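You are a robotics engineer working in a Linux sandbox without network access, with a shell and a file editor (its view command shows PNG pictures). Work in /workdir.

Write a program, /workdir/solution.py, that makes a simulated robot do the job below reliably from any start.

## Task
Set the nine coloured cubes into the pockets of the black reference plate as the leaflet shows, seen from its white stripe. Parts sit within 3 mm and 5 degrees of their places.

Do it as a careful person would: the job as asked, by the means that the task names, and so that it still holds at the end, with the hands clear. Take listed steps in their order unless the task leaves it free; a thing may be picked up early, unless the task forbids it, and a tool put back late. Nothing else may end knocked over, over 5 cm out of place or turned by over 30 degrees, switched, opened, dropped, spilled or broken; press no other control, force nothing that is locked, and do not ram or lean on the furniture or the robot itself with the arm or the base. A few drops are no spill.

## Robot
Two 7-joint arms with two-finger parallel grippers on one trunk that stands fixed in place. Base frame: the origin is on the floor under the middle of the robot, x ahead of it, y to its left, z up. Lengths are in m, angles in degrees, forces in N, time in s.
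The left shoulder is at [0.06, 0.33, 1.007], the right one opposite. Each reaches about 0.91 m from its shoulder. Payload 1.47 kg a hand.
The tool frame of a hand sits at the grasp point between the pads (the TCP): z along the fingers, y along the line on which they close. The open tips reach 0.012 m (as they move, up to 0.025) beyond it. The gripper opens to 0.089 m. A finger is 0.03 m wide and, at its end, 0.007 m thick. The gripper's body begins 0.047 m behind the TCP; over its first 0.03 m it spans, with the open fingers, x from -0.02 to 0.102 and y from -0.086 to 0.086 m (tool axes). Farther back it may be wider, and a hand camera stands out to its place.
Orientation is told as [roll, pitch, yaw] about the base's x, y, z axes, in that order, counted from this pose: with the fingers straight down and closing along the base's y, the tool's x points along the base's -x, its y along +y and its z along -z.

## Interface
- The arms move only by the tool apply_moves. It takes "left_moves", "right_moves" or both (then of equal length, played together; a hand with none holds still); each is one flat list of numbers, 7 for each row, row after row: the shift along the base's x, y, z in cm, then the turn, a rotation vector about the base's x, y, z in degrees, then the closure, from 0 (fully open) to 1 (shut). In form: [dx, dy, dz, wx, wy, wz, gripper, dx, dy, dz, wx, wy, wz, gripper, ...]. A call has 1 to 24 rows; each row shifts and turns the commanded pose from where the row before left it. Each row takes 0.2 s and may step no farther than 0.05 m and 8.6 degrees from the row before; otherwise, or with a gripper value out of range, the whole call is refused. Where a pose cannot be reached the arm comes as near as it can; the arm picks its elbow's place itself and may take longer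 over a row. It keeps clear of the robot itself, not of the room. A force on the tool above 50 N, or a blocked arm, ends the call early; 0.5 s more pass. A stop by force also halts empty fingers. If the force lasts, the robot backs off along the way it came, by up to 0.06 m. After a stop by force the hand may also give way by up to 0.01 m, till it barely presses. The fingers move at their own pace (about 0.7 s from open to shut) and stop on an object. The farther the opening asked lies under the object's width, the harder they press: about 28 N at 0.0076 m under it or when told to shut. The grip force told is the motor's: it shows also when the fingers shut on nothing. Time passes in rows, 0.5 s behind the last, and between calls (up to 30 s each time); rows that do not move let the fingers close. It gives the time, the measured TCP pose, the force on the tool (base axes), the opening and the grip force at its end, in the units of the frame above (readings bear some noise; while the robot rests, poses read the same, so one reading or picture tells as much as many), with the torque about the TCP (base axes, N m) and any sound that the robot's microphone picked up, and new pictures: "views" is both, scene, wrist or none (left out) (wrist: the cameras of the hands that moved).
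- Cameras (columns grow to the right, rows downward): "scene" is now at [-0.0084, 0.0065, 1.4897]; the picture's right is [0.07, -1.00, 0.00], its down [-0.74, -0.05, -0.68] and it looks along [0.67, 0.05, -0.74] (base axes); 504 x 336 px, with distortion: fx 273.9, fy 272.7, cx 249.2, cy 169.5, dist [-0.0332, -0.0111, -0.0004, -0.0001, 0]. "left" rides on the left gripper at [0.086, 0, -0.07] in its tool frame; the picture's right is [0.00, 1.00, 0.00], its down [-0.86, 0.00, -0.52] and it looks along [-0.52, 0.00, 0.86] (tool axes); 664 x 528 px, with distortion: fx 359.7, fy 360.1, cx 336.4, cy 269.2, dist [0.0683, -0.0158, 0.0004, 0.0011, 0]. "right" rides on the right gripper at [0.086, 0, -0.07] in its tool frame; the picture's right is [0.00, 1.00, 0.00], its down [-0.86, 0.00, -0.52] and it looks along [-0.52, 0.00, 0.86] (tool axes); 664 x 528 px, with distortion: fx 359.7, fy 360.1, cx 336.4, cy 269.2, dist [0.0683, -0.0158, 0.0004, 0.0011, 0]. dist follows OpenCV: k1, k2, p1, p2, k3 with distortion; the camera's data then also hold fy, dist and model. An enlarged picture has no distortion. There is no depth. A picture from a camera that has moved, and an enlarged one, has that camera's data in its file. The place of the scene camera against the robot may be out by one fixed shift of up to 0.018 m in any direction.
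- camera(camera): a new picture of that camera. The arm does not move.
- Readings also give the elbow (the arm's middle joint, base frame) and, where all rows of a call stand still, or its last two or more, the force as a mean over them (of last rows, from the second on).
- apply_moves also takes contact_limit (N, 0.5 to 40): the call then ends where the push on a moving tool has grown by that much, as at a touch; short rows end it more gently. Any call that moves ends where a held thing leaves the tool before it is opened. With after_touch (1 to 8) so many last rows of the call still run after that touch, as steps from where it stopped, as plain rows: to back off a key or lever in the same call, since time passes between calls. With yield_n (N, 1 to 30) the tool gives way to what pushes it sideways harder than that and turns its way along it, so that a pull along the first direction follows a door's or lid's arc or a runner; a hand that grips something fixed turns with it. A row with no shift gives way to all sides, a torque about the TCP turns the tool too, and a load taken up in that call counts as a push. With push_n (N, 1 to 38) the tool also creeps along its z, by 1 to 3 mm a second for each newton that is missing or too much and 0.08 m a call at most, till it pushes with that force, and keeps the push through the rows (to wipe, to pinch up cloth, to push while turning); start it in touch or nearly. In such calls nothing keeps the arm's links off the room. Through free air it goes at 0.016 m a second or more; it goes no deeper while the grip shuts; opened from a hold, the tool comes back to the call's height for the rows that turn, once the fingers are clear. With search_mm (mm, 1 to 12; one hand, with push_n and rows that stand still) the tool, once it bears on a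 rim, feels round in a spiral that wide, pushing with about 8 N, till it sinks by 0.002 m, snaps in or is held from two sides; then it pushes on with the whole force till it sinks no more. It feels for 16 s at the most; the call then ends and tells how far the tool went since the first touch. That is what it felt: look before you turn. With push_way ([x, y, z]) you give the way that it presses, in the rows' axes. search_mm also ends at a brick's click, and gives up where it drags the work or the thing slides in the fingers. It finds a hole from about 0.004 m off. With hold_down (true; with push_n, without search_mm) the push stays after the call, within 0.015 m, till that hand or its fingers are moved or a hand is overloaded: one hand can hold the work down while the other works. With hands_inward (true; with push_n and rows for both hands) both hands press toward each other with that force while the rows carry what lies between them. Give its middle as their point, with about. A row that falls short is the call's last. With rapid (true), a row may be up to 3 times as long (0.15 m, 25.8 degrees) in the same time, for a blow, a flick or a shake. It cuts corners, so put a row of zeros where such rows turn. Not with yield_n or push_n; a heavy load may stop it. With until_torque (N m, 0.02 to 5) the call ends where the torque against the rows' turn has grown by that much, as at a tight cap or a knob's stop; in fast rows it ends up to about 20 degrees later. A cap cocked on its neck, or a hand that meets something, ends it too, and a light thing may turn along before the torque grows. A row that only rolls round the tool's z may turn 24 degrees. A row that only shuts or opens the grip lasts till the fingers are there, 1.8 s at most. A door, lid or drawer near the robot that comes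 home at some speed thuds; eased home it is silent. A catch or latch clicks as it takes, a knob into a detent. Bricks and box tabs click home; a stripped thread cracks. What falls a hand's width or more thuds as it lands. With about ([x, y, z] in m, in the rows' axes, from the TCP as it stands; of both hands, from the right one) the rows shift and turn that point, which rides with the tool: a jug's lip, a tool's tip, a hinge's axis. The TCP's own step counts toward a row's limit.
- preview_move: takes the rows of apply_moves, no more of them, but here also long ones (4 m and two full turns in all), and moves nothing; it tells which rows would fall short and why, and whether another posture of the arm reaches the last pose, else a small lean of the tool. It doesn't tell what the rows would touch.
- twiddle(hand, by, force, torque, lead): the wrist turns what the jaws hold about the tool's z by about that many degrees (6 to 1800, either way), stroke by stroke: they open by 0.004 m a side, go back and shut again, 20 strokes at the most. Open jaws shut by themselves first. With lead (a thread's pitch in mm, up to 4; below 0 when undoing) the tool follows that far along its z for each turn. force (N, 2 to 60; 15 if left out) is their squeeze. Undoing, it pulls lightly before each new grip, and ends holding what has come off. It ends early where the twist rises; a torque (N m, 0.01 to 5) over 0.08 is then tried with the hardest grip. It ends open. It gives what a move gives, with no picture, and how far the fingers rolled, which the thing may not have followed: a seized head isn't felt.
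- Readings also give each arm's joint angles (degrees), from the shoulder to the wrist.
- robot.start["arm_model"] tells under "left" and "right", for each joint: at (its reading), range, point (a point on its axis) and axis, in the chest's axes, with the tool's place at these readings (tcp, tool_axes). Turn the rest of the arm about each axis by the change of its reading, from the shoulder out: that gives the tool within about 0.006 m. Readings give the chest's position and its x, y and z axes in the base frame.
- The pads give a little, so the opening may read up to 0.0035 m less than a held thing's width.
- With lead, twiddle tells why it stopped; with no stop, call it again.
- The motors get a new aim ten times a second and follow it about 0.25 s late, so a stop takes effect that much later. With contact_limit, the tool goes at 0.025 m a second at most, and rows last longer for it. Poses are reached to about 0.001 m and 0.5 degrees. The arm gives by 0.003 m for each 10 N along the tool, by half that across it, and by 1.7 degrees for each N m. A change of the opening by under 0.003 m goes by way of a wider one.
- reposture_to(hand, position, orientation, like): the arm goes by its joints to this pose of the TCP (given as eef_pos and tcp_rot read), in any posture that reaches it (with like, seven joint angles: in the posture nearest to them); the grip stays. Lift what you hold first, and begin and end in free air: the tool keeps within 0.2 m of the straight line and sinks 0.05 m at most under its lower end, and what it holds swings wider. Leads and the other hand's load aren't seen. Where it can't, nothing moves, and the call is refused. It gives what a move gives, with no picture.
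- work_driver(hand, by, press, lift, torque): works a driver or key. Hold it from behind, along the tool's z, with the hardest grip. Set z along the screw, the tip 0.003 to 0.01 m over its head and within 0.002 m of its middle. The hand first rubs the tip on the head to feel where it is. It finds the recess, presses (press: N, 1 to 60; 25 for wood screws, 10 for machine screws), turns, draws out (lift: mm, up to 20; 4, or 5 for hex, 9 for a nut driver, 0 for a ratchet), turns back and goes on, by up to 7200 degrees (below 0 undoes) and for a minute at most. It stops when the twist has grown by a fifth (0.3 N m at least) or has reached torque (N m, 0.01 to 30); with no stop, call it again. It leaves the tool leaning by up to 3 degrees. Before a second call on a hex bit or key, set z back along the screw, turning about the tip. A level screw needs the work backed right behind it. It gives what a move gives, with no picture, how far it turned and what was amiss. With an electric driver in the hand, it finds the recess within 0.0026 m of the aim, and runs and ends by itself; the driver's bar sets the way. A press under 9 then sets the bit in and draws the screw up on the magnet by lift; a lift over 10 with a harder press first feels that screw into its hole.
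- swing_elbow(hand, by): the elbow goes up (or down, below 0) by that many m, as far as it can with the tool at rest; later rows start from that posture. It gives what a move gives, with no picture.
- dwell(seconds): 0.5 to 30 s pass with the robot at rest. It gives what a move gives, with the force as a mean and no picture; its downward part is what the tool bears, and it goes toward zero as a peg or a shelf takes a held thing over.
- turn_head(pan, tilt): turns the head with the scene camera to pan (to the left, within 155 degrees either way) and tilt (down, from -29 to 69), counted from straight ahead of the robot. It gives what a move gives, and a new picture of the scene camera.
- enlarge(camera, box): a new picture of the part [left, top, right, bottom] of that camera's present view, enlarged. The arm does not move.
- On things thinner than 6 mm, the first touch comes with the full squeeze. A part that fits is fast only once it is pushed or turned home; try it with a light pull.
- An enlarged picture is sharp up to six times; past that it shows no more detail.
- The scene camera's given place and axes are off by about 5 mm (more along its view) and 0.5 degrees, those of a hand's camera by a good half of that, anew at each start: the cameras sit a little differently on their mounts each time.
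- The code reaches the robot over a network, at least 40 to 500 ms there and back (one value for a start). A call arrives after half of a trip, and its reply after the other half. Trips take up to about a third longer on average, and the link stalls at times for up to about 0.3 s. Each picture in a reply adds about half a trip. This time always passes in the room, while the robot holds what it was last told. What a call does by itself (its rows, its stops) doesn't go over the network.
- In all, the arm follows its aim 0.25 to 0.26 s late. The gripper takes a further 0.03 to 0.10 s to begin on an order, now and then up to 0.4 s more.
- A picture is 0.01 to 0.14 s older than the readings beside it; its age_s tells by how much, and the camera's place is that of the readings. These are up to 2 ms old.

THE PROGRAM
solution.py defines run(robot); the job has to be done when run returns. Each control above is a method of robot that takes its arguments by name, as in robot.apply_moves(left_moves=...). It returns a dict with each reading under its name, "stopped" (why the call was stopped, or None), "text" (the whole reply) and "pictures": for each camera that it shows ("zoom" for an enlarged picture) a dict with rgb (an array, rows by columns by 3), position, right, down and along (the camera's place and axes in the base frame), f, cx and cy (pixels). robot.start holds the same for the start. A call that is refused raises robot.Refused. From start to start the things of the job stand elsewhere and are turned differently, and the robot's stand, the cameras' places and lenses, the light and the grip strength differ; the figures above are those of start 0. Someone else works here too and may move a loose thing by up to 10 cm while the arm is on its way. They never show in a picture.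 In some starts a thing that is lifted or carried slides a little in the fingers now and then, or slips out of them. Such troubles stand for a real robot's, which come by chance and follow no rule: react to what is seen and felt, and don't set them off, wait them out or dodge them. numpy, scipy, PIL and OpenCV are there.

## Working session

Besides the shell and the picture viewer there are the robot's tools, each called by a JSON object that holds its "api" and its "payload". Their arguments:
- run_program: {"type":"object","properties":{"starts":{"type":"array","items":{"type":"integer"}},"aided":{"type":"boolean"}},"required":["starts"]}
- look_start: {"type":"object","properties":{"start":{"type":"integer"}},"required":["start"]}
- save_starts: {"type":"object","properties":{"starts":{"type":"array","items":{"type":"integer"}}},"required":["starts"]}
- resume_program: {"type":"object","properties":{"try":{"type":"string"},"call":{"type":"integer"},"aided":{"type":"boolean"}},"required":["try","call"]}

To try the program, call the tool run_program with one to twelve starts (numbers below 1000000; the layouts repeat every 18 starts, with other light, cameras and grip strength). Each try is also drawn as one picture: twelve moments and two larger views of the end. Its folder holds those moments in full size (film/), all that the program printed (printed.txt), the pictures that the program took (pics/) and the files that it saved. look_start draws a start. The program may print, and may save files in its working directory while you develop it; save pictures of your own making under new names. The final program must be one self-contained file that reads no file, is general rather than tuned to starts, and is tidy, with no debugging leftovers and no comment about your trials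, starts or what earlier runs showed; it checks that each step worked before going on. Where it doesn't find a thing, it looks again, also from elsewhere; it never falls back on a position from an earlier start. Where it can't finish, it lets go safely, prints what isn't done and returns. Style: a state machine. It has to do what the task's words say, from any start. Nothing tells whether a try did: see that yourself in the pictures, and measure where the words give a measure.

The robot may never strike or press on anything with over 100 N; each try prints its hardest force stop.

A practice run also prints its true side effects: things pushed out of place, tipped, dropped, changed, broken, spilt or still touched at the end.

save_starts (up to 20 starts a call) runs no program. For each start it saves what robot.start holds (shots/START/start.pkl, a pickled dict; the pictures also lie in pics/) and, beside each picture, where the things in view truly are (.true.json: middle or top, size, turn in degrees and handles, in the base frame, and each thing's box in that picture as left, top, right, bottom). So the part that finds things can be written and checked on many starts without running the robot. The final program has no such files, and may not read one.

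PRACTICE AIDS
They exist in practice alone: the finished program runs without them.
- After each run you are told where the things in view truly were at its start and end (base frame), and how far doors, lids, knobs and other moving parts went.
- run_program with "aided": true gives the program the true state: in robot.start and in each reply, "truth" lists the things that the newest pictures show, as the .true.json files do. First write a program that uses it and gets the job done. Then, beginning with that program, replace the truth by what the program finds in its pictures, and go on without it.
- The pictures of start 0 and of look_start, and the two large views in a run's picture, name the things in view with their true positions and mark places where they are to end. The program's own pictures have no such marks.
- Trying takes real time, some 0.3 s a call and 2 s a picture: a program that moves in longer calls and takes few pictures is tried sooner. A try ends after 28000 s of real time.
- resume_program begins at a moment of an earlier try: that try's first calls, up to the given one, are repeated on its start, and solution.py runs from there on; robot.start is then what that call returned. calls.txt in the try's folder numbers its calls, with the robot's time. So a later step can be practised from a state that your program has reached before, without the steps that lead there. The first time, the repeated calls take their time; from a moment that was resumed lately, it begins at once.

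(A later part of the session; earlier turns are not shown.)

```bash
cd /workdir && cat dev/p1_vision.py
```

```text
"""Sets the nine coloured cubes into the reference plate as the leaflet shows.

The head camera reads the leaflet and finds the plate and the cubes; the hand
cameras measure them from close by, by fitting their outlines to the edges in
the picture.  A cube that the hand at the plate cannot reach is first brought
nearer by the other hand.  The job itself is the state machine in class Job.
Lengths are in metres and angles in degrees.
"""
import copy
import enum
import itertools
from dataclasses import dataclass, replace
from functools import cached_property, lru_cache, partial

import cv2
import numpy as np
from scipy.optimize import linear_sum_assignment
from scipy.spatial.transform import Rotation

# ---------------------------------------------------------------- the things

CUBE = 0.030
CUBE_ROUNDING = 0.0014
PLATE_HALF = (0.0745, 0.0805)       # plate frame: origin on top, stripe toward -y
PLATE_HEIGHT = 0.018
STRIPE = (-0.0602, 0.0602, -0.0777, -0.0646)
STRIPE_RISE = 0.0009
POCKET_PITCH = 0.047
POCKET_SHIFT = 0.006
POCKET_DEPTH = 0.010
POCKET_WIDTH = 0.0317
POCKETS = [(row, column) for row in (0, 1, 2) for column in (2, 1, 0)]    # in the leaflet's order
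TRAY_FLOOR = 0.004
SHEET_SIZE = (0.422, 0.303)         # sheet frame: origin at its foot, y up the sheet
SHEET_LEAN = 30.0
PANEL_PITCH = 0.0303                # of the squares in the leaflet's view from above

# Shares of red and green, and brightness, with the bench top taken as white.
COLOURS = {
    "red": (0.67, 0.16, 1.0), "orange": (0.60, 0.30, 1.2), "yellow": (0.50, 0.43, 1.2),
    "green": (0.18, 0.57, 0.7), "blue": (0.15, 0.26, 0.85), "purple": (0.37, 0.17, 0.85),
    "pink": (0.44, 0.25, 1.2), "brown": (0.48, 0.31, 0.55), "white": (0.345, 0.333, 1.2),
}
SHARES = {name: np.array([r, g, 1 - r - g], np.float32) for name, (r, g, _) in COLOURS.items()}
GAMMA = 1.7                         # edges are unbiased in light, not in picture values

UP = np.array([0.0, 0.0, 1.0])
SIGNS = np.array(list(itertools.product((-1.0, 1.0), repeat=3)))


# ------------------------------------------------------------------ geometry

def rotation_matrix(vector):
    return cv2.Rodrigues(np.radians(np.asarray(vector, float)))[0]


def rotation_vector(matrix):
    return Rotation.from_matrix(matrix).as_rotvec(degrees=True)


def turn(axis, degrees):
    return rotation_matrix([degrees * (name == axis) for name in "xyz"])


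def wrap(angle, period=360.0):
    return (angle + period / 2) % period - period / 2


def unit(vectors):
    return vectors / np.maximum(np.linalg.norm(vectors, axis=-1, keepdims=True), 1e-12)


def level_distance(a, b):
    return np.linalg.norm(np.asarray(a)[..., :2] - np.asarray(b)[..., :2], axis=-1)


class Pose:
    def __init__(self, p=(0.0, 0.0, 0.0), axes=None):
        self.p = np.array(p, float)
        self.axes = np.eye(3) if axes is None else np.array(axes, float)

    def __matmul__(self, other):
        return Pose(self.place(other.p), self.axes @ other.axes)

    def inverse(self):
        return Pose(-self.p @ self.axes, self.axes.T)

    def place(self, local):
        return np.asarray(local) @ self.axes.T + self.p

    def local(self, points):
        return (np.asarray(points) - self.p) @ self.axes

    def shifted(self, shift):
        return Pose(self.p + shift, self.axes)

    def raised(self, height):
        return self.shifted(UP * height)

    def levelled(self):
        return Pose(self.p, turn("z", self.yaw))

    def stood_up(self):
        """The same cube, with its most upright axis named z."""
        first = int(np.argmax(np.abs(self.axes[2])))
        z = self.axes[:, first] * np.sign(self.axes[2, first])
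        y = min((self.axes[:, k] for k in range(3) if k != first), key=lambda a: abs(a[2]))
        return Pose(self.p, np.column_stack([np.cross(y, z), y, z]))

    @property
    def yaw(self):
        return np.degrees(np.arctan2(-self.axes[0, 1], self.axes[1, 1]))

    @property
    def tilt(self):
        return np.degrees(np.arccos(min(1.0, abs(self.axes[2, 2]))))


def angle_between(a, b):
    return np.linalg.norm(rotation_vector(a.axes @ b.axes.T))


def box_distance(pose, half, points):
    over = np.abs(pose.local(points)) - half
    return np.linalg.norm(np.maximum(over, 0), axis=-1) + np.minimum(over.max(axis=-1), 0)


def box_corners(low, high):
    return np.where(SIGNS < 0, low, high)


def cube_corners(cube):
    return cube.place(SIGNS * CUBE / 2)


def seat(plate, pocket):
    """The pose of a cube that sits in a pocket (row from the far side, column from the left)."""
    row, column = pocket
    return plate @ Pose([(column - 1) * POCKET_PITCH, (1 - row) * POCKET_PITCH + POCKET_SHIFT,
                         CUBE / 2 - POCKET_DEPTH])


def sits_at(cube, place, tolerance):
    return (np.linalg.norm(cube.p - place.p) < tolerance and cube.tilt < 4
            and abs(wrap(cube.yaw - place.yaw, 90)) < 4)


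def beyond_plate(plate, points):
    """How far points lie outside the plate, seen from above."""
    return (np.abs(plate.local(points)[..., :2]) - PLATE_HALF).max(axis=-1)


def beyond_foot(sheet, points):
    """How far points lie behind the line on which the leaflet stands, and how far beside it."""
    local = sheet.levelled().local(points)
    return local[..., 1], np.abs(local[..., 0]) - SHEET_SIZE[0] / 2


def before_sheet(sheet, points, margin):
    """Which points lie on the open part of the bench, before the leaflet or beside it."""
    behind, beside = beyond_foot(sheet, points)
    return behind < np.where(beside > margin, 0.08, -margin)


def fingertip(width):
    """How far the fingers reach beyond the TCP at an opening."""
    return 0.025 - 3.2 * max(0.0, width - 0.026) ** 2


def finger_solids(width):
    """Convex solids in the tool frame that enclose the fingers and their links."""
    tip, inner = fingertip(width), width / 2
    pad = box_corners([-0.012, inner - 0.001, tip - 0.038], [0.012, inner + 0.009, tip + 0.002])
    joint = box_corners([-0.014, inner, tip - 0.050], [0.014, inner + 0.021, tip - 0.036])
    shank = box_corners([-0.012, inner, tip - 0.020], [0.012, inner + 0.013, tip - 0.015])
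    knuckle = box_corners([-0.019, inner - 0.004, -0.065], [0.019, inner + 0.044, -0.050])
    solids = [pad, np.vstack([shank, joint]), np.vstack([joint, knuckle])]
    return solids + [solid * (1, -1, 1) for solid in solids]


# ------------------------------------------------------------------ pictures

class View:
    """A picture with its camera; correction moves the camera from its given place to its true one."""

    def __init__(self, picture, correction):
        self.rgb = np.asarray(picture["rgb"], np.float32)
        left, _, right = np.linalg.svd(np.array([picture[k] for k in ("right", "down", "along")]).T)
        self.pose = correction @ Pose(picture["position"], left @ right)
        self.focal = np.array([picture["f"], picture.get("fy", picture["f"])])
        self.centre = np.array([picture["cx"], picture["cy"]])
        self.lens = np.array(picture.get("dist", np.zeros(5)), float)
        self.size = np.array(self.rgb.shape[1::-1])
        self.open = np.ones(self.rgb.shape[:2], np.float32)
        self._contrasts, self._matches, self._evidence = {}, {}, {}

    def project(self, points):
        local = self.pose.local(points)
        depth = np.maximum(local[..., 2], 1e-3)
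        x, y = local[..., 0] / depth, local[..., 1] / depth
        k1, k2, p1, p2, k3 = self.lens
        r = np.minimum(x * x + y * y, 1.8)
        gain = 1 + r * (k1 + r * (k2 + r * k3)) + 2 * np.clip(p1 * y + p2 * x, -0.01, 0.01)
        return np.stack([x * gain + p2 * r, y * gain + p1 * r], axis=-1) * self.focal + self.centre

    def at_height(self, pixels, height):
        """Where the rays through pixels meet a level plane."""
        plain = (np.asarray(pixels, float).reshape(-1, 1, 2) - self.centre) / self.focal
        plain = cv2.undistortPoints(plain, np.eye(3), self.lens).reshape(-1, 2)
        rays = np.column_stack([plain, np.ones(len(plain))]) @ self.pose.axes.T
        return self.pose.p + rays * ((height - self.pose.p[2]) / rays[:, 2:])

    @staticmethod
    def sample(image, pixels):
        if pixels.size == 0:
            return np.zeros(pixels.shape[:-1] + image.shape[2:], np.float32)
        pixels = np.clip(pixels, -9999, 9999).astype(np.float32)
        return cv2.remap(image, pixels[..., 0], pixels[..., 1], cv2.INTER_LINEAR)

    def pixel_size(self, point):
        return self.pose.local(point)[2] / self.focal[0]

    def covering(self, solids):
        """A mask of the picture's open parts, less those behind some convex solids."""
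        mask = self.open.copy()
        for corners in solids:
            pixels = np.clip(self.project(corners), -9999, 9999)
            cv2.fillConvexPoly(mask, cv2.convexHull(np.rint(pixels).astype(np.int32)), 0.0)
        return mask

    @cached_property
    def smooth(self):
        return cv2.GaussianBlur(self.rgb, (0, 0), 0.8)

    @cached_property
    def white(self):
        """The colour of the bench top."""
        pixels = self.smooth[::4, ::4].reshape(-1, 3)
        most, least = pixels.max(axis=1), pixels.min(axis=1)
        pale = (least > 0.55 * most) & (most > 0.6 * np.percentile(most, 90))
        bluish = pale & (pixels[:, 2] > 1.12 * pixels[:, 0]) & (most < 250)
        cast = np.median(pixels[bluish], axis=0) if bluish.mean() > 0.03 else np.array([0.85, 1, 1.08])
        level = np.median(pixels[pale, 1]) if pale.any() else 200.0
        return (cast / cast[1] * level).astype(np.float32)

    @cached_property
    def balanced(self):
        return (self.smooth + 1) / self.white

    @cached_property
    def warmth(self):
        return np.log(self.balanced[..., 0] / self.balanced[..., 2])

    @cached_property
    def darkness(self):
        """0 on the bench top, 1 at a third of its brightness."""
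        return np.maximum(-np.log(self.balanced.max(axis=2)) / np.log(3.0), 0).astype(np.float32)

    @cached_property
    def colourless(self):
        """A mask of the picture's parts that are clear of the coloured cubes."""
        most, least = self.balanced.max(axis=2), self.balanced.min(axis=2)
        coloured = cv2.morphologyEx(np.uint8((most - least > 0.12) & (least < 0.68 * most)), cv2.MORPH_OPEN,
                                    np.ones((3, 3)))
        return 1 - cv2.dilate(coloured, np.ones((3, 3))).astype(np.float32)

    def contrasts(self, gamma):
        """Channels in which a step of hue counts for more than one of shade."""
        if gamma not in self._contrasts:
            red, green, blue = np.moveaxis(cv2.GaussianBlur((self.rgb / self.white) ** gamma, (0, 0), 0.8), -1, 0)
            self._contrasts[gamma] = np.dstack([red - blue, green - (red + blue) / 2, (red + green + blue) / 12])
        return self._contrasts[gamma]

    @cached_property
    def _colour_distances(self):
        return colour_distances(self.balanced)

    def match(self, colour):
        """High where the picture has a cube's colour; white is told from the bench by its warmth."""
        if colour not in self._matches:
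            index = list(COLOURS).index(colour)
            own = self._colour_distances[index]
            other = np.delete(self._colour_distances, index, axis=0).min(axis=0)
            value = np.clip(0.5 + (other - own) / 0.05, 0, 1) * np.clip((0.15 - own) / 0.04, 0, 1)
            value *= np.clip((self.balanced.max(axis=2) / COLOURS[colour][2] - 0.22) / 0.12, 0, 1)
            if colour == "white":
                value *= np.clip(0.4 + self.warmth / 0.18, 0.1, 1.4)
            self._matches[colour] = value.astype(np.float32)
        return self._matches[colour]

    def evidence(self, colour):
        """Like match, but it takes in the faces that a sheen or a shadow has washed out."""
        if colour == "white":
            return self.match(colour)
        if colour not in self._evidence:
            tint, wanted = shares(self.balanced) - 1 / 3, SHARES[colour] - 1 / 3
            value = (np.clip((unit(tint) @ unit(wanted) - 0.88) / 0.05, 0, 1)
                     * np.clip((tint @ wanted / (wanted @ wanted) - 0.2) / 0.15, 0, 1)
                     * np.clip((self.balanced.max(axis=2) / COLOURS[colour][2] - 0.17) / 0.1, 0, 1))
            self._evidence[colour] = np.maximum(self.match(colour), 0.65 * value).astype(np.float32)
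        return self._evidence[colour]


def shares(colours):
    return colours / colours.sum(axis=-1, keepdims=True)


def colour_distances(balanced):
    seen = shares(balanced)
    return np.stack([np.linalg.norm(seen - wanted, axis=-1) for wanted in SHARES.values()])


class Map:
    """A grid of points on a level plane, for looking at pictures from above."""

    def __init__(self, low, high, height, step):
        self.step = step
        x, y = np.meshgrid(np.arange(low[0], high[0], step), np.arange(low[1], high[1], step))
        self.points = np.stack([x, y, np.full_like(x, height)], axis=-1)

    def peaks(self, response, least, spacing, count):
        size = int(spacing / self.step) | 1
        tops = (response >= cv2.dilate(response, np.ones((size, size)))) & (response > least)
        found = []
        for point in self.points[tops][np.argsort(-response[tops])]:
            if all(level_distance(point, other) > spacing / 2 for other in found):
                found.append(point)
            if len(found) == count:
                break
        return found


def bench_map(height, step):
    return Map((0.25, -0.70), (0.95, 0.70), height, step)


# ------------------------------------------------------------ fitting outlines

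BORDER, RIDGE, FAINT = range(3)     # an edge lies round a thing, or within it, or may not show at all


def edge_samples(start, end, away, eye, count, rounding=0.0, kind=BORDER):
    """Rows of a point on an edge, the way across it as the eye sees it, and its kind."""
    points = start + np.linspace(0, 1, count + 2)[1:-1, None] * (end - start)
    across = unit(np.cross(end - start, start - eye))
    across = across * np.sign(across @ away)
    return np.hstack([points + rounding * across, np.tile([*across, kind], (count, 1))])


def box_outline(low, high, rounding, eye, spacing, least_facing=0.0):
    """The silhouette of a box; edges of faces that are seen too much edge-on are left out."""
    low, high = np.array(low) + rounding, np.array(high) - rounding
    bounds = {-1: low, 1: high}
    samples = []
    for along, a, b in ((0, 1, 2), (1, 0, 2), (2, 0, 1)):
        for sign_a, sign_b in itertools.product((-1, 1), repeat=2):
            start, away = low.copy(), np.zeros(3)
            start[a], start[b] = bounds[sign_a][a], bounds[sign_b][b]
            away[a], away[b] = sign_a, sign_b
            facing = (away * unit(eye - start))[[a, b]]
            if facing.min() < 0 and facing.max() > least_facing:
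                end = start.copy()
                end[along] = high[along]
                count = max(2, int((high[along] - low[along]) / spacing))
< truncated lines 365-529 >
... 0.25, 0.25], [0.008, 0.005, 0.003, 0.0015], frame=tool.axes)
    return Fit(fit.pose.inverse() @ tool, fit.support, fit.seen)


# --------------------------------------------------------------- the leaflet

def find_sheet(view):
    """The pose of the leaflet: the largest patch of warm white paper."""
    paper = ((view.warmth > 0.09) & (view.balanced.min(axis=2) > 0.55)).astype(np.uint8)
    paper = cv2.morphologyEx(paper, cv2.MORPH_CLOSE, np.ones((3, 3)))
    contours, _ = cv2.findContours(paper, cv2.RETR_EXTERNAL, cv2.CHAIN_APPROX_SIMPLE)
    fits = []
    for contour in sorted(contours, key=cv2.contourArea, reverse=True)[:3]:
        size = int(np.sqrt(cv2.contourArea(contour)) / 4) | 1
        if size < 9:
            continue
        filled = cv2.drawContours(np.zeros_like(paper), [contour], 0, 1, -1)
        filled = cv2.morphologyEx(filled, cv2.MORPH_CLOSE, np.ones((size // 3 | 1,) * 2))
        core = np.argwhere(cv2.morphologyEx(filled, cv2.MORPH_OPEN, np.ones((size, size))))[:, ::-1]
        if len(core) == 0:
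            continue
        evidence = cv2.GaussianBlur(filled.astype(np.float32), (0, 0), 1.0)
        for down, up_sheet in ((2, 0.0), (-2, SHEET_SIZE[1])):
            corners = [core[np.argmax(core @ (side, down))] for side in (-1, 1)]
            rays = view.at_height(corners, view.pose.p[2] - 1) - view.pose.p
            left, right = view.pose.p + rays * SHEET_SIZE[0] / max(level_distance(*rays), 0.01)
            yaw = np.degrees(np.arctan2(right[1] - left[1], right[0] - left[0]))
            edge = Pose((left + right) / 2, turn("z", yaw) @ turn("x", 90 - SHEET_LEAN))
            fits.append(fit_outline(view, evidence, sheet_outline, edge @ Pose([0, -up_sheet, 0]),
                                    [0.05, 0.05, 0.03, 1, 1, 10], [0.04, 0.025, 0.012, 0.006]))
    best = best_of(fits)
    return best.pose if best.merit > 0.5 else None


def read_pattern(view, sheet):
    """The colour of each pocket in the leaflet's view from above, or None."""
    step, (width, height) = 0.001, SHEET_SIZE
    x, y = np.meshgrid(np.arange(-width / 2, width / 2, step), np.arange(height, 0, -step))
    page = view.sample(view.balanced, view.project(sheet.place(np.stack([x, y, 0 * x], axis=-1))))
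    page = np.maximum(page, 1e-3)
    ink = np.clip(2 - page.max(axis=2) / 0.3, 0, 1) * (page.min(axis=2) > 0.55 * page.max(axis=2))

    pitch = PANEL_PITCH / step
    u, v = np.meshgrid(np.arange(-2 * pitch, 2 * pitch), np.arange(-1.8 * pitch, 2.1 * pitch))
    u, v = u / pitch, v / pitch
    panel = (np.abs(u) < 1.58) & (v > -1.58) & (v < 1.84)
    squares = np.maximum(np.abs(u - np.clip(np.rint(u), -1, 1)), np.abs(v - np.clip(np.rint(v), -1, 1))) < 0.35
    stripe = (np.abs(u) < 1.29) & (v > 1.51) & (v < 1.80)
    template = (panel & ~squares & ~stripe).astype(np.float32)
    _, score, _, corner = cv2.minMaxLoc(cv2.matchTemplate(ink.astype(np.float32), template, cv2.TM_CCOEFF_NORMED))
    if score < 0.5:
        return None

    swatches = []
    for row, column in POCKETS:
        i, j = int(corner[1] + (row + 0.8) * pitch), int(corner[0] + (column + 1) * pitch)
        swatches.append(np.median(page[i - 5:i + 6, j - 5:j + 6].reshape(-1, 3), axis=0))
    distances = colour_distances(np.array(swatches)).T
    places, colours = linear_sum_assignment(distances)
    if distances[places, colours].max() > 0.14:
        return None
    return {POCKETS[p]: list(COLOURS)[c] for p, c in zip(places, colours)}


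# ----------------------------------------------------------------- the plate

def plate_zones(points):
    """Which points of the plate's top plane lie well within its frame, on its stripe, and just outside it."""
    x, y = points[..., 0], points[..., 1]
    outside = np.maximum(np.abs(x) - PLATE_HALF[0], np.abs(y) - PLATE_HALF[1])
    off_stripe = np.maximum(np.abs(x) - STRIPE[1], np.maximum(STRIPE[2] - y, y - STRIPE[3]))
    return (outside < -0.002) & (off_stripe > 0.002), off_stripe < -0.001, (outside > 0.004) & (outside < 0.016)


def plate_grid(step):
    reach = round(0.126 / step) * step
    return Map((-reach, -reach), (reach + step / 2, reach + step / 2), 0.0, step).points


def plate_template(yaw, step):
    """Weights that reward a dark frame with a light stripe in light surroundings."""
    frame, stripe, around = plate_zones(plate_grid(step) @ turn("z", yaw))
    return (frame / frame.sum() - 0.6 * around / around.sum() - 0.4 * stripe / stripe.sum()).astype(np.float32)


def plate_likeness(view, plate, seated, mask):
    """For the top with its cubes, the stripe and the surroundings: the area in sight, and the share that looks right."""
    step = 0.003

    def sample(image, points):
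        return view.sample(image, view.project(plate.place(points)[None]))[0]

    def dark(points, shift=(0, 0, 0)):
        return sample(view.darkness, points + shift) > 0.95

    grid = plate_grid(step).reshape(-1, 3)
    grid = grid[(sample(mask, grid) > 0.9) & ~behind_seated(grid, plate.local(view.pose.p), seated.values())]
    frame, stripe, around = (grid[zone] for zone in plate_zones(grid))
    top = [dark(frame)]
    for colour, pocket in seated.items():
        lid = seat(Pose(), pocket).place(Map((-0.012, -0.012), (0.013, 0.013), CUBE / 2, step).points.reshape(-1, 3))
        top.append(sample(view.evidence(colour), lid)[sample(mask, lid) > 0.9] > 0.3)
    between_letters = ~(dark(stripe) & dark(stripe, (0.001, 0, 0)) & dark(stripe, (-0.001, 0, 0)))
    zones = np.concatenate(top), between_letters, ~(dark(around) & dark(around, -PLATE_HEIGHT * UP))
    return (np.array([len(zone) * step ** 2 for zone in zones]),
            np.array([(zone.sum() + 10) / (len(zone) + 10) for zone in zones]))


def find_plate(view, bench, height_slack, sheet, seated, yaws=range(0, 360, 6)):
    """The plate, anywhere before the leaflet, in a view that shows most of it."""
    top = bench_map(bench + PLATE_HEIGHT, 0.003)
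    pixels, lids = view.project(top.points), view.project(top.points + UP * (CUBE - POCKET_DEPTH))
    dark = (np.minimum(view.sample(view.darkness, pixels), 1) - 0.5) * view.sample(view.open * view.colourless, pixels)
    patches = {pocket: cv2.blur(view.sample(view.match(colour), lids), (9, 9)) for colour, pocket in seated.items()}
    allowed = np.uint8(before_sheet(sheet, top.points, 0.04))
    guesses = []
    for yaw in yaws:
        response = cv2.filter2D(dark, -1, plate_template(yaw, top.step))
        for pocket, patch in patches.items():
            shift = np.rint(seat(Pose(axes=turn("z", yaw)), pocket).p / top.step).astype(int)
            response += 0.1 * np.roll(patch, (-shift[1], -shift[0]), axis=(0, 1))
        _, score, _, (j, i) = cv2.minMaxLoc(response, allowed)
        guesses.append((score, Pose(top.points[i, j], turn("z", yaw))))
    fits = []
    for _, guess in sorted(guesses, key=lambda each: -each[0])[:12]:
        fit = fit_outline(view, view.darkness, partial(plate_outline, seated.values()), guess,
                          [0.02, 0.02, height_slack, 0.4, 0.4, 5.0], [0.012, 0.008, 0.004, 0.002])
        area, right = plate_likeness(view, fit.pose, seated, view.open)
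        if fit.support > 0.7 and area[0] > 0.008 and right.min() > 0.75:
            fits.append(replace(fit, support=fit.support * right.prod() ** 2))
    return best_of(fits).pose if fits else None


def track_plate(view, plate, seated, loose):
    """The plate, if it is still within a few millimetres of where it was."""
    mask = view.covering(cube.place(SIGNS * (CUBE / 2 + 0.002)) for cube in loose)
    fit = best_of(fit_outline(view, view.darkness, partial(plate_outline, seated.values()), plate,
                              [reach, reach, 0.0005, 0.2, 0.2, 300 * reach], [reach, reach / 2, 0.002], mask)
                  for reach in (0.003, 0.009))
    area, right = plate_likeness(view, fit.pose, seated, mask)
    return fit.pose if fit.support > 0.7 and area[0] > 0.002 and right.min() > 0.75 else None


# ----------------------------------------------------------------- the cubes

def cube_candidates(view, colours, bench, sheet):
    """For each colour, the places on the bench where a patch of it has about a cube's size."""
    top = bench_map(bench + CUBE / 2 + TRAY_FLOOR, 0.002)
    pixels = view.project(top.points)
    known = view.sample(view.open, pixels)
    allowed = (before_sheet(sheet, top.points, 0.0)
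               & (level_distance(top.points, view.pose.p) < 2.2 * (view.pose.p[2] - bench)))

    def mean_within(value, width):
        size = (int(width / top.step) | 1,) * 2
        return cv2.blur(value, size) / np.maximum(cv2.blur(known, size), 0.5)

    candidates = {}
    for colour in colours:
        value = view.sample(view.match(colour), pixels) * known
        response = 0.5 * (mean_within(value, 0.024) + mean_within(value, 0.038)) - mean_within(value, 0.085)
        candidates[colour] = top.peaks(response * allowed * known, 0.13, 0.03, 7 if colour == "white" else 3)
    return candidates


def fit_cube(view, colour, start, slack, reaches, outline=cube_outline):
    """An outline fit that counts only as far as the face toward the camera has the colour."""
    fit = fit_outline(view, view.evidence(colour), outline, start, slack, reaches)
    if fit.support > 0:
        facing = unit(fit.pose.local(view.pose.p))
        spread = np.array(list(itertools.product((-0.008, 0, 0.008), (-0.008, 0, 0.008), (0, 0.008))))
        pixels = view.project(fit.pose.place(spread + facing * 0.008)[None])
        weights = view.sample(view.open, pixels)
        purity = np.sum(view.sample(view.match(colour), pixels) * weights) / max(weights.sum(), 1.0)
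        fit.support *= min(1.0, purity / 0.6)
    return fit


def fit_upright_cube(view, colour, point, bench, height_slack):
    """A cube that stands level somewhere on the ray through a point."""
    eye = view.pose.p
    slack = [0.02, 0.02, height_slack, 0.4, 0.4, 60]
    best = best_of([])
    for floor in (TRAY_FLOOR / 2, PLATE_HEIGHT, CUBE + PLATE_HEIGHT - POCKET_DEPTH):
        centre = eye + (point - eye) * (bench + floor + CUBE / 2 - eye[2]) / (point[2] - eye[2])
        fit = best_of(fit_cube(view, colour, Pose(centre, turn("z", yaw)), slack, [0.009, 0.006, 0.004, 0.002])
                      for yaw in (0, 30, 60))
        if fit.merit > best.merit + 0.1:
            best = fit
        if best.merit > 0.85:
            break
    return best


def fit_tilted_cube(view, colour, centre, bench, plate):
    """A cube that has fallen and leans on something."""
    highest = 0.045 if beyond_plate(plate, centre) < 0.02 else 0.016
    slack = [0.01, 0.01, 0.01, 25, 25, 60]
    starts = (Pose(centre, turn("z", way) @ turn("x", 25) @ turn("z", spin))
              for way in range(0, 360, 45) for spin in (0, 45))
    fits = (fit_cube(view, colour, start, slack, [0.008, 0.005, 0.003, 0.002]) for start in starts)
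    return best_of(fit for fit in fits if -0.004 < cube_corners(fit.pose)[:, 2].min() - bench < highest)


def fit_seated_cube(view, colour, place):
    """The cube in a pocket; no support if it does not sit right there."""
    fit = fit_cube(view, colour, place, [0.002, 0.002, 0.001, 1, 1, 2], [0.003], seated_outline)
    return fit if sits_at(fit.pose, place, 0.0025 + view.pixel_size(place.p)) else Fit(place, 0.0, fit.seen)


def edge_maps(view):
    """How surely a level edge, and an upright one, runs through each pixel."""
    shade = np.log(view.balanced + 0.15)
    maps = []
    for axis, blur in enumerate(((9, 1), (1, 7))):
        slope = np.linalg.norm(np.gradient(cv2.blur(shade, blur), axis=axis), axis=2)
        slope = slope - cv2.GaussianBlur(slope, (0, 0), 3) * 0.8
        maps.append(cv2.GaussianBlur(np.clip(slope / 0.012 - 0.2, 0, 1), (0, 0), 0.8))
    return maps


def fit_held_cube(view, tool, expected):
    """The cube between the pads, where it can only have slid and swung in their plane.

    It has edges along its outline and none across its faces, whatever lies behind it.
    """
    level, upright = edge_maps(view)
    slides = np.array(list(itertools.product(range(-24, 25), [0], range(-14, 35)))) * 0.0005
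    span = np.linspace(-0.011, 0.011, 24)
    faces = np.array([(CUBE / 2, 0, along) for along in span] + [(along, 0, -CUBE / 2) for along in span[2:-2:2]])
    last_swing = rotation_vector(expected.axes)[1]

    def edges(image, points):
        return view.sample(image, view.project(points + (slides @ tool.axes.T)[:, None])).mean(axis=1)

    guesses = []
    for swing in (np.clip(last_swing, -25, 35), *range(-25, 36, 5)):
        cube = tool @ Pose(expected.p * (1, 0, 1), turn("y", swing))
        outline = held_outline(cube.local(view.pose.p))
        points, sides = cube.place(outline[:, :3]), np.abs(outline[:, 4]) > 0.5
        score = (3 * edges(level, points[~sides]) + 2 * edges(upright, points[sides])
                 - 27 * edges(level, cube.place(faces))
                 - 60 * np.linalg.norm(slides, axis=1) - 0.3 * abs(swing - last_swing) ** 0.3)
        guesses.append((score.max(), cube.shifted(tool.axes @ slides[score.argmax()])))
    start = max(guesses, key=lambda guess: guess[0])[1]
    everywhere = np.ones_like(view.open)
    return fit_outline(view, everywhere, held_outline, start, [0.002, 0.0007, 0.002, 0.7, 3, 0.7], [],
                       mask=everywhere, frame=tool.axes)


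def find_cube(view, colour, points, bench, sheet, plate, height_slack, thorough):
    """The best fit near any of some points; a thorough look allows for a cube that lies tilted."""
    best = best_of([])
    for point in points:
        fit = best_of([])
        if beyond_plate(plate, point) < 0:
            places = sorted((seat(plate, p) for p in POCKETS), key=lambda s: level_distance(s.p, point))
            fit = best_of(fit_seated_cube(view, colour, place) for place in places[:2])
        if fit.support < 0.7:
            fit = best_of([fit, fit_upright_cube(view, colour, point, bench, height_slack)])
        if thorough and fit.support < 0.85:
            tilted = fit_tilted_cube(view, colour, fit.pose.p if fit.support else point, bench, plate)
            fit = tilted if tilted.merit > fit.merit + 0.12 else fit
        if before_sheet(sheet, fit.pose.p, 0.006):
            best = best_of([best, fit])
        if best.merit > 0.85:
            break
    return replace(best, pose=best.pose.stood_up())


def flat_places(view, bench):
    """Points of the bench top or the tray floor, with the distance from each to the nearest edge."""
    top = bench_map(bench + TRAY_FLOOR / 2, 0.002)
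    pixels = view.project(top.points)
    shade = cv2.GaussianBlur(np.log(np.maximum(view.sample(view.balanced, pixels), 0.02)), (0, 0), 1.0)
    slope = np.hypot(*np.gradient(shade, axis=(0, 1))).max(axis=2)
    flat = (slope < 0.035) & (shade.min(axis=2) > np.log(0.4))
    room = cv2.distanceTransform(flat.astype(np.uint8), cv2.DIST_L2, 5) * top.step
    return top.points[::4, ::4].reshape(-1, 3), room[::4, ::4].ravel()
```

```bash
cd /workdir && sed -n 362,532p dev/p1_vision.py
```

```text
                end = start.copy()
                end[along] = high[along]
                count = max(2, int((high[along] - low[along]) / spacing))
                samples.append(edge_samples(start, end, away, eye, count, rounding))
    return np.vstack(samples) if samples else np.zeros((0, 7))


def rectangle_outline(x0, x1, y0, y1, z, eye, spacing, outward=1):
    corners = np.array([[x0, y0, z], [x1, y0, z], [x1, y1, z], [x0, y1, z]])
    return np.vstack([
        edge_samples(a, b, np.cross(b - a, UP) * outward, eye, max(4, int(np.linalg.norm(b - a) / spacing)))
        for a, b in zip(corners, np.roll(corners, -1, axis=0))])


def cube_outline(eye):
    return box_outline([-CUBE / 2] * 3, [CUBE / 2] * 3, CUBE_ROUNDING, eye, 0.0028)


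def seated_outline(eye):
    samples = cube_outline(eye)
    return samples[samples[:, 2] > POCKET_DEPTH - CUBE / 2 + 0.001]


def held_outline(eye):
    """What the pads leave clear of a cube whose x faces the camera, and the ridge that shows its swing."""
    samples = cube_outline(eye)
    clear = (np.abs(samples[:, 1]) < 0.0128) | (samples[:, 0] > 0.0122)
    ends = np.array([(CUBE / 2 - 0.0003, y, -CUBE / 2) for y in (-0.012, 0.012)])
    samples = np.vstack([samples[clear], edge_samples(*ends, UP, eye, 8)])
    samples[:, 6] = RIDGE
    return samples


def behind_seated(points, eye, pockets):
    """Which points of the plate the cubes in some pockets hide."""
    heights = np.linspace(0.001, CUBE - POCKET_DEPTH + 0.001, 7)[:, None, None]
    rays = points + (eye - points) * (heights - points[:, 2:]) / (eye[2] - points[:, 2:])
    hidden = np.zeros(len(points), bool)
    for pocket in pockets:
        hidden |= np.abs(rays - seat(Pose(), pocket).p)[..., :2].max(axis=2).min(axis=0) < CUBE / 2 + 0.001
    return hidden


def plate_outline(filled, eye):
    """The plate with the tops of its cubes; from close by its foot is lost in shadow, but the pockets' rims show."""
    x, y = PLATE_HALF
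    parts = [box_outline([-x, -y, -PLATE_HEIGHT], [x, y, 0], 0.0004, eye, 0.005, 0.3),
             rectangle_outline(*STRIPE, STRIPE_RISE, eye, 0.005, outward=-1)]
    if np.linalg.norm(eye) < 0.4:
        parts[0] = parts[0][parts[0][:, 2] > -0.001]
        for pocket, away in itertools.product(POCKETS, np.array([(1, 0, 0), (-1, 0, 0), (0, 1, 0), (0, -1, 0)])):
            middle = seat(Pose(), pocket).p * (1, 1, 0) + away * POCKET_WIDTH / 2
            if (eye - middle) @ away > 0:
                half = np.cross(UP, away) * POCKET_WIDTH / 2
                parts.append(edge_samples(middle - half, middle + half, away, eye, 4, kind=FAINT))
    samples = np.vstack(parts)
    beside_stripe = (samples[:, 1] < STRIPE[2] + 0.0005) & (samples[:, 2] > -0.001) & (eye[1] > -y)
    samples[beside_stripe, 6] = FAINT
    parts = [samples[~behind_seated(samples[:, :3], eye, filled)]]
    for pocket in filled:
        middle = seat(Pose(), pocket).p
        rim = box_outline(middle - CUBE / 2, middle + CUBE / 2, CUBE_ROUNDING, eye, 0.008)
        rim = rim[rim[:, 2] > middle[2] + CUBE / 2 - 2 * CUBE_ROUNDING]
        parts.append(rim * (1, 1, 1, -1, -1, -1, 0) + (0, 0, 0, 0, 0, 0, FAINT))
    return np.vstack(parts)


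def sheet_outline(eye):
    width, height = SHEET_SIZE
    return rectangle_outline(-width / 2, width / 2, 0, height, 0, eye, 0.015)


@dataclass
class Fit:
    pose: Pose
    support: float      # share of the visible outline that lies on edges
    seen: float         # share of the outline that is visible

    @property
    def merit(self):
        return self.support * min(1.0, 0.35 + self.seen)


def edge_offsets(view, evidence, mask, points, across, ridges, reach, fine, gamma):
    """How far along `across` the nearest fitting edge lies; also which points are visible."""
    pixel = view.pixel_size(points.mean(axis=0))
    step = max(pixel / 2, reach / 10)
    half = int(np.ceil(reach / step)) + 4
    offsets = np.arange(-half, half + 1) * step
    pixels = view.project(points[:, None] + across[:, None] * offsets[:, None])
    visible = view.sample(mask, pixels)[:, half - 4:half + 5].min(axis=1) > 0.9
    profile, contrasts = view.sample(evidence, pixels), view.sample(view.contrasts(gamma), pixels)
    inner, outer = profile[:, :-8], profile[:, 8:]
    within = np.minimum(inner, outer) > 0.6
    glare = view.sample(view.smooth, pixels)[:, 8:].min(axis=2) > 235
    fits = np.where(ridges[:, None], within, (inner - outer > 0.22) | (within & glare))
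    strength = np.where(ridges[:, None] | fine, np.linalg.norm(contrasts[:, 2:-6] - contrasts[:, 6:-2], axis=2),
                        (profile[:, 2:-6] - profile[:, 6:-2]) * (1 - 0.4 * (offsets[4:-4] / reach) ** 2))
    rows = np.arange(len(points))
    best = np.argmax(strength * fits, axis=1)
    inside = (best > 0) & (best < strength.shape[1] - 1)
    best = np.clip(best, 1, strength.shape[1] - 2)
    before, at, after = (strength[rows, best + k] for k in (-1, 0, 1))
    found = visible & inside & fits[rows, best] & (at >= before) & (at >= after)
    fraction = 0.5 * (before - after) / np.minimum(before - 2 * at + after, -1e-6)
    return offsets[4:-4][best] + np.clip(fraction, -1, 1) * step, found, visible


def fit_outline(view, evidence, outline, start, slack, reaches, mask=None, frame=None):
    """Moves a model from `start` till its outline lies on the picture's edges.

    slack tells how freely it may shift and turn along the axes of `frame`, and
    reaches how far edges are sought in each round.
    """
    mask = view.open if mask is None else mask
    frame = np.eye(3) if frame is None else frame
    stiffness = np.diag(1 / np.square(slack))
    pixel = view.pixel_size(start.p)
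    tolerance = max(0.9 * pixel, 0.0005)
    pose, support, seen = start, 0.0, 0.0
    rounds = [(r, False, 1.0) for r in reaches] + [(2.5 * tolerance, True, g) for g in (1.0, 1.0, GAMMA)]
    for reach, fine, gamma in rounds:
        samples = outline(pose.local(view.pose.p))
        if len(samples) < 8 or view.pose.local(pose.p)[2] < 0.04:
            return Fit(start, 0.0, 0.0)
        points, across = pose.place(samples[:, :3]), samples[:, 3:6] @ pose.axes.T
        ridges, sure = samples[:, 6] == RIDGE, samples[:, 6] != FAINT
        offsets, found, visible = edge_offsets(view, evidence, mask, points, across, ridges, reach, fine, gamma)
        if found.sum() < 8:
            return Fit(start, 0.0, visible.mean())
        levers = np.radians(np.cross(points - pose.p, across))
        jacobian, offsets = np.hstack([across @ frame, levers @ frame])[found], offsets[found]
        drift = np.concatenate([(pose.p - start.p) @ frame, rotation_vector(pose.axes @ start.axes.T) @ frame])
        scale = tolerance / 2 if fine else max(reach / 4, tolerance)
        change = np.zeros(6)
        for widen in (3, 2, 1, 1):
            weights = 2 / (1 + ((offsets - jacobian @ change) / (scale * widen)) ** 2) ** 2 / scale ** 2
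            change = np.linalg.solve(jacobian.T @ (jacobian * weights[:, None]) + stiffness,
                                     jacobian.T @ (offsets * weights) - stiffness @ drift)
        pose = Pose(pose.p + frame @ change[:3], rotation_matrix(frame @ change[3:]) @ pose.axes)
        if fine:
            on_edge = np.abs(offsets - jacobian @ change) < tolerance
            support = max(support, on_edge.sum() / max(np.sum(visible & sure) + np.sum(on_edge & ~sure[found]), 1))
            seen = visible[sure].mean()
    return Fit(pose, support, seen)


def best_of(fits):
    return max(fits, key=lambda fit: fit.merit, default=Fit(Pose(), 0.0, 0.0))


# Edges of a wide open finger as its hand's camera sees them: start, end and the way out.
FINGER_EDGES = np.array([
    [(-0.0116, 0.0432, -0.021), (-0.0116, 0.0434, 0.009), (-1, -1, 0)],
    [(-0.0086, 0.0462, 0.0135), (0.0074, 0.0462, 0.0135), (0, -1, 1)],
    [(0.0104, 0.0485, 0.0158), (0.0104, 0.0530, 0.0158), (1, 0, 1)],
    [(0.0104, 0.0557, -0.001), (0.0104, 0.0557, 0.013), (1, 1, 0)]])


def fingers_outline(eye):
    return np.vstack([edge_samples(*(edge * (1, side, 1)), eye, count)
                      for side in (1, -1) for edge, count in zip(FINGER_EDGES, (12, 8, 4, 8))])


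def find_mount(view, tool):
    """The correction, in the tool's frame, that puts the open fingers where the picture has them."""
    fit = fit_outline(view, np.minimum(view.darkness, 1), fingers_outline, tool,
                      [0.004, 0.004, 0.005, 0.25, 0.25, 0.25], [0.008, 0.005, 0.003, 0.0015], frame=tool.axes)
    return Fit(fit.pose.inverse() @ tool, fit.support, fit.seen)
```

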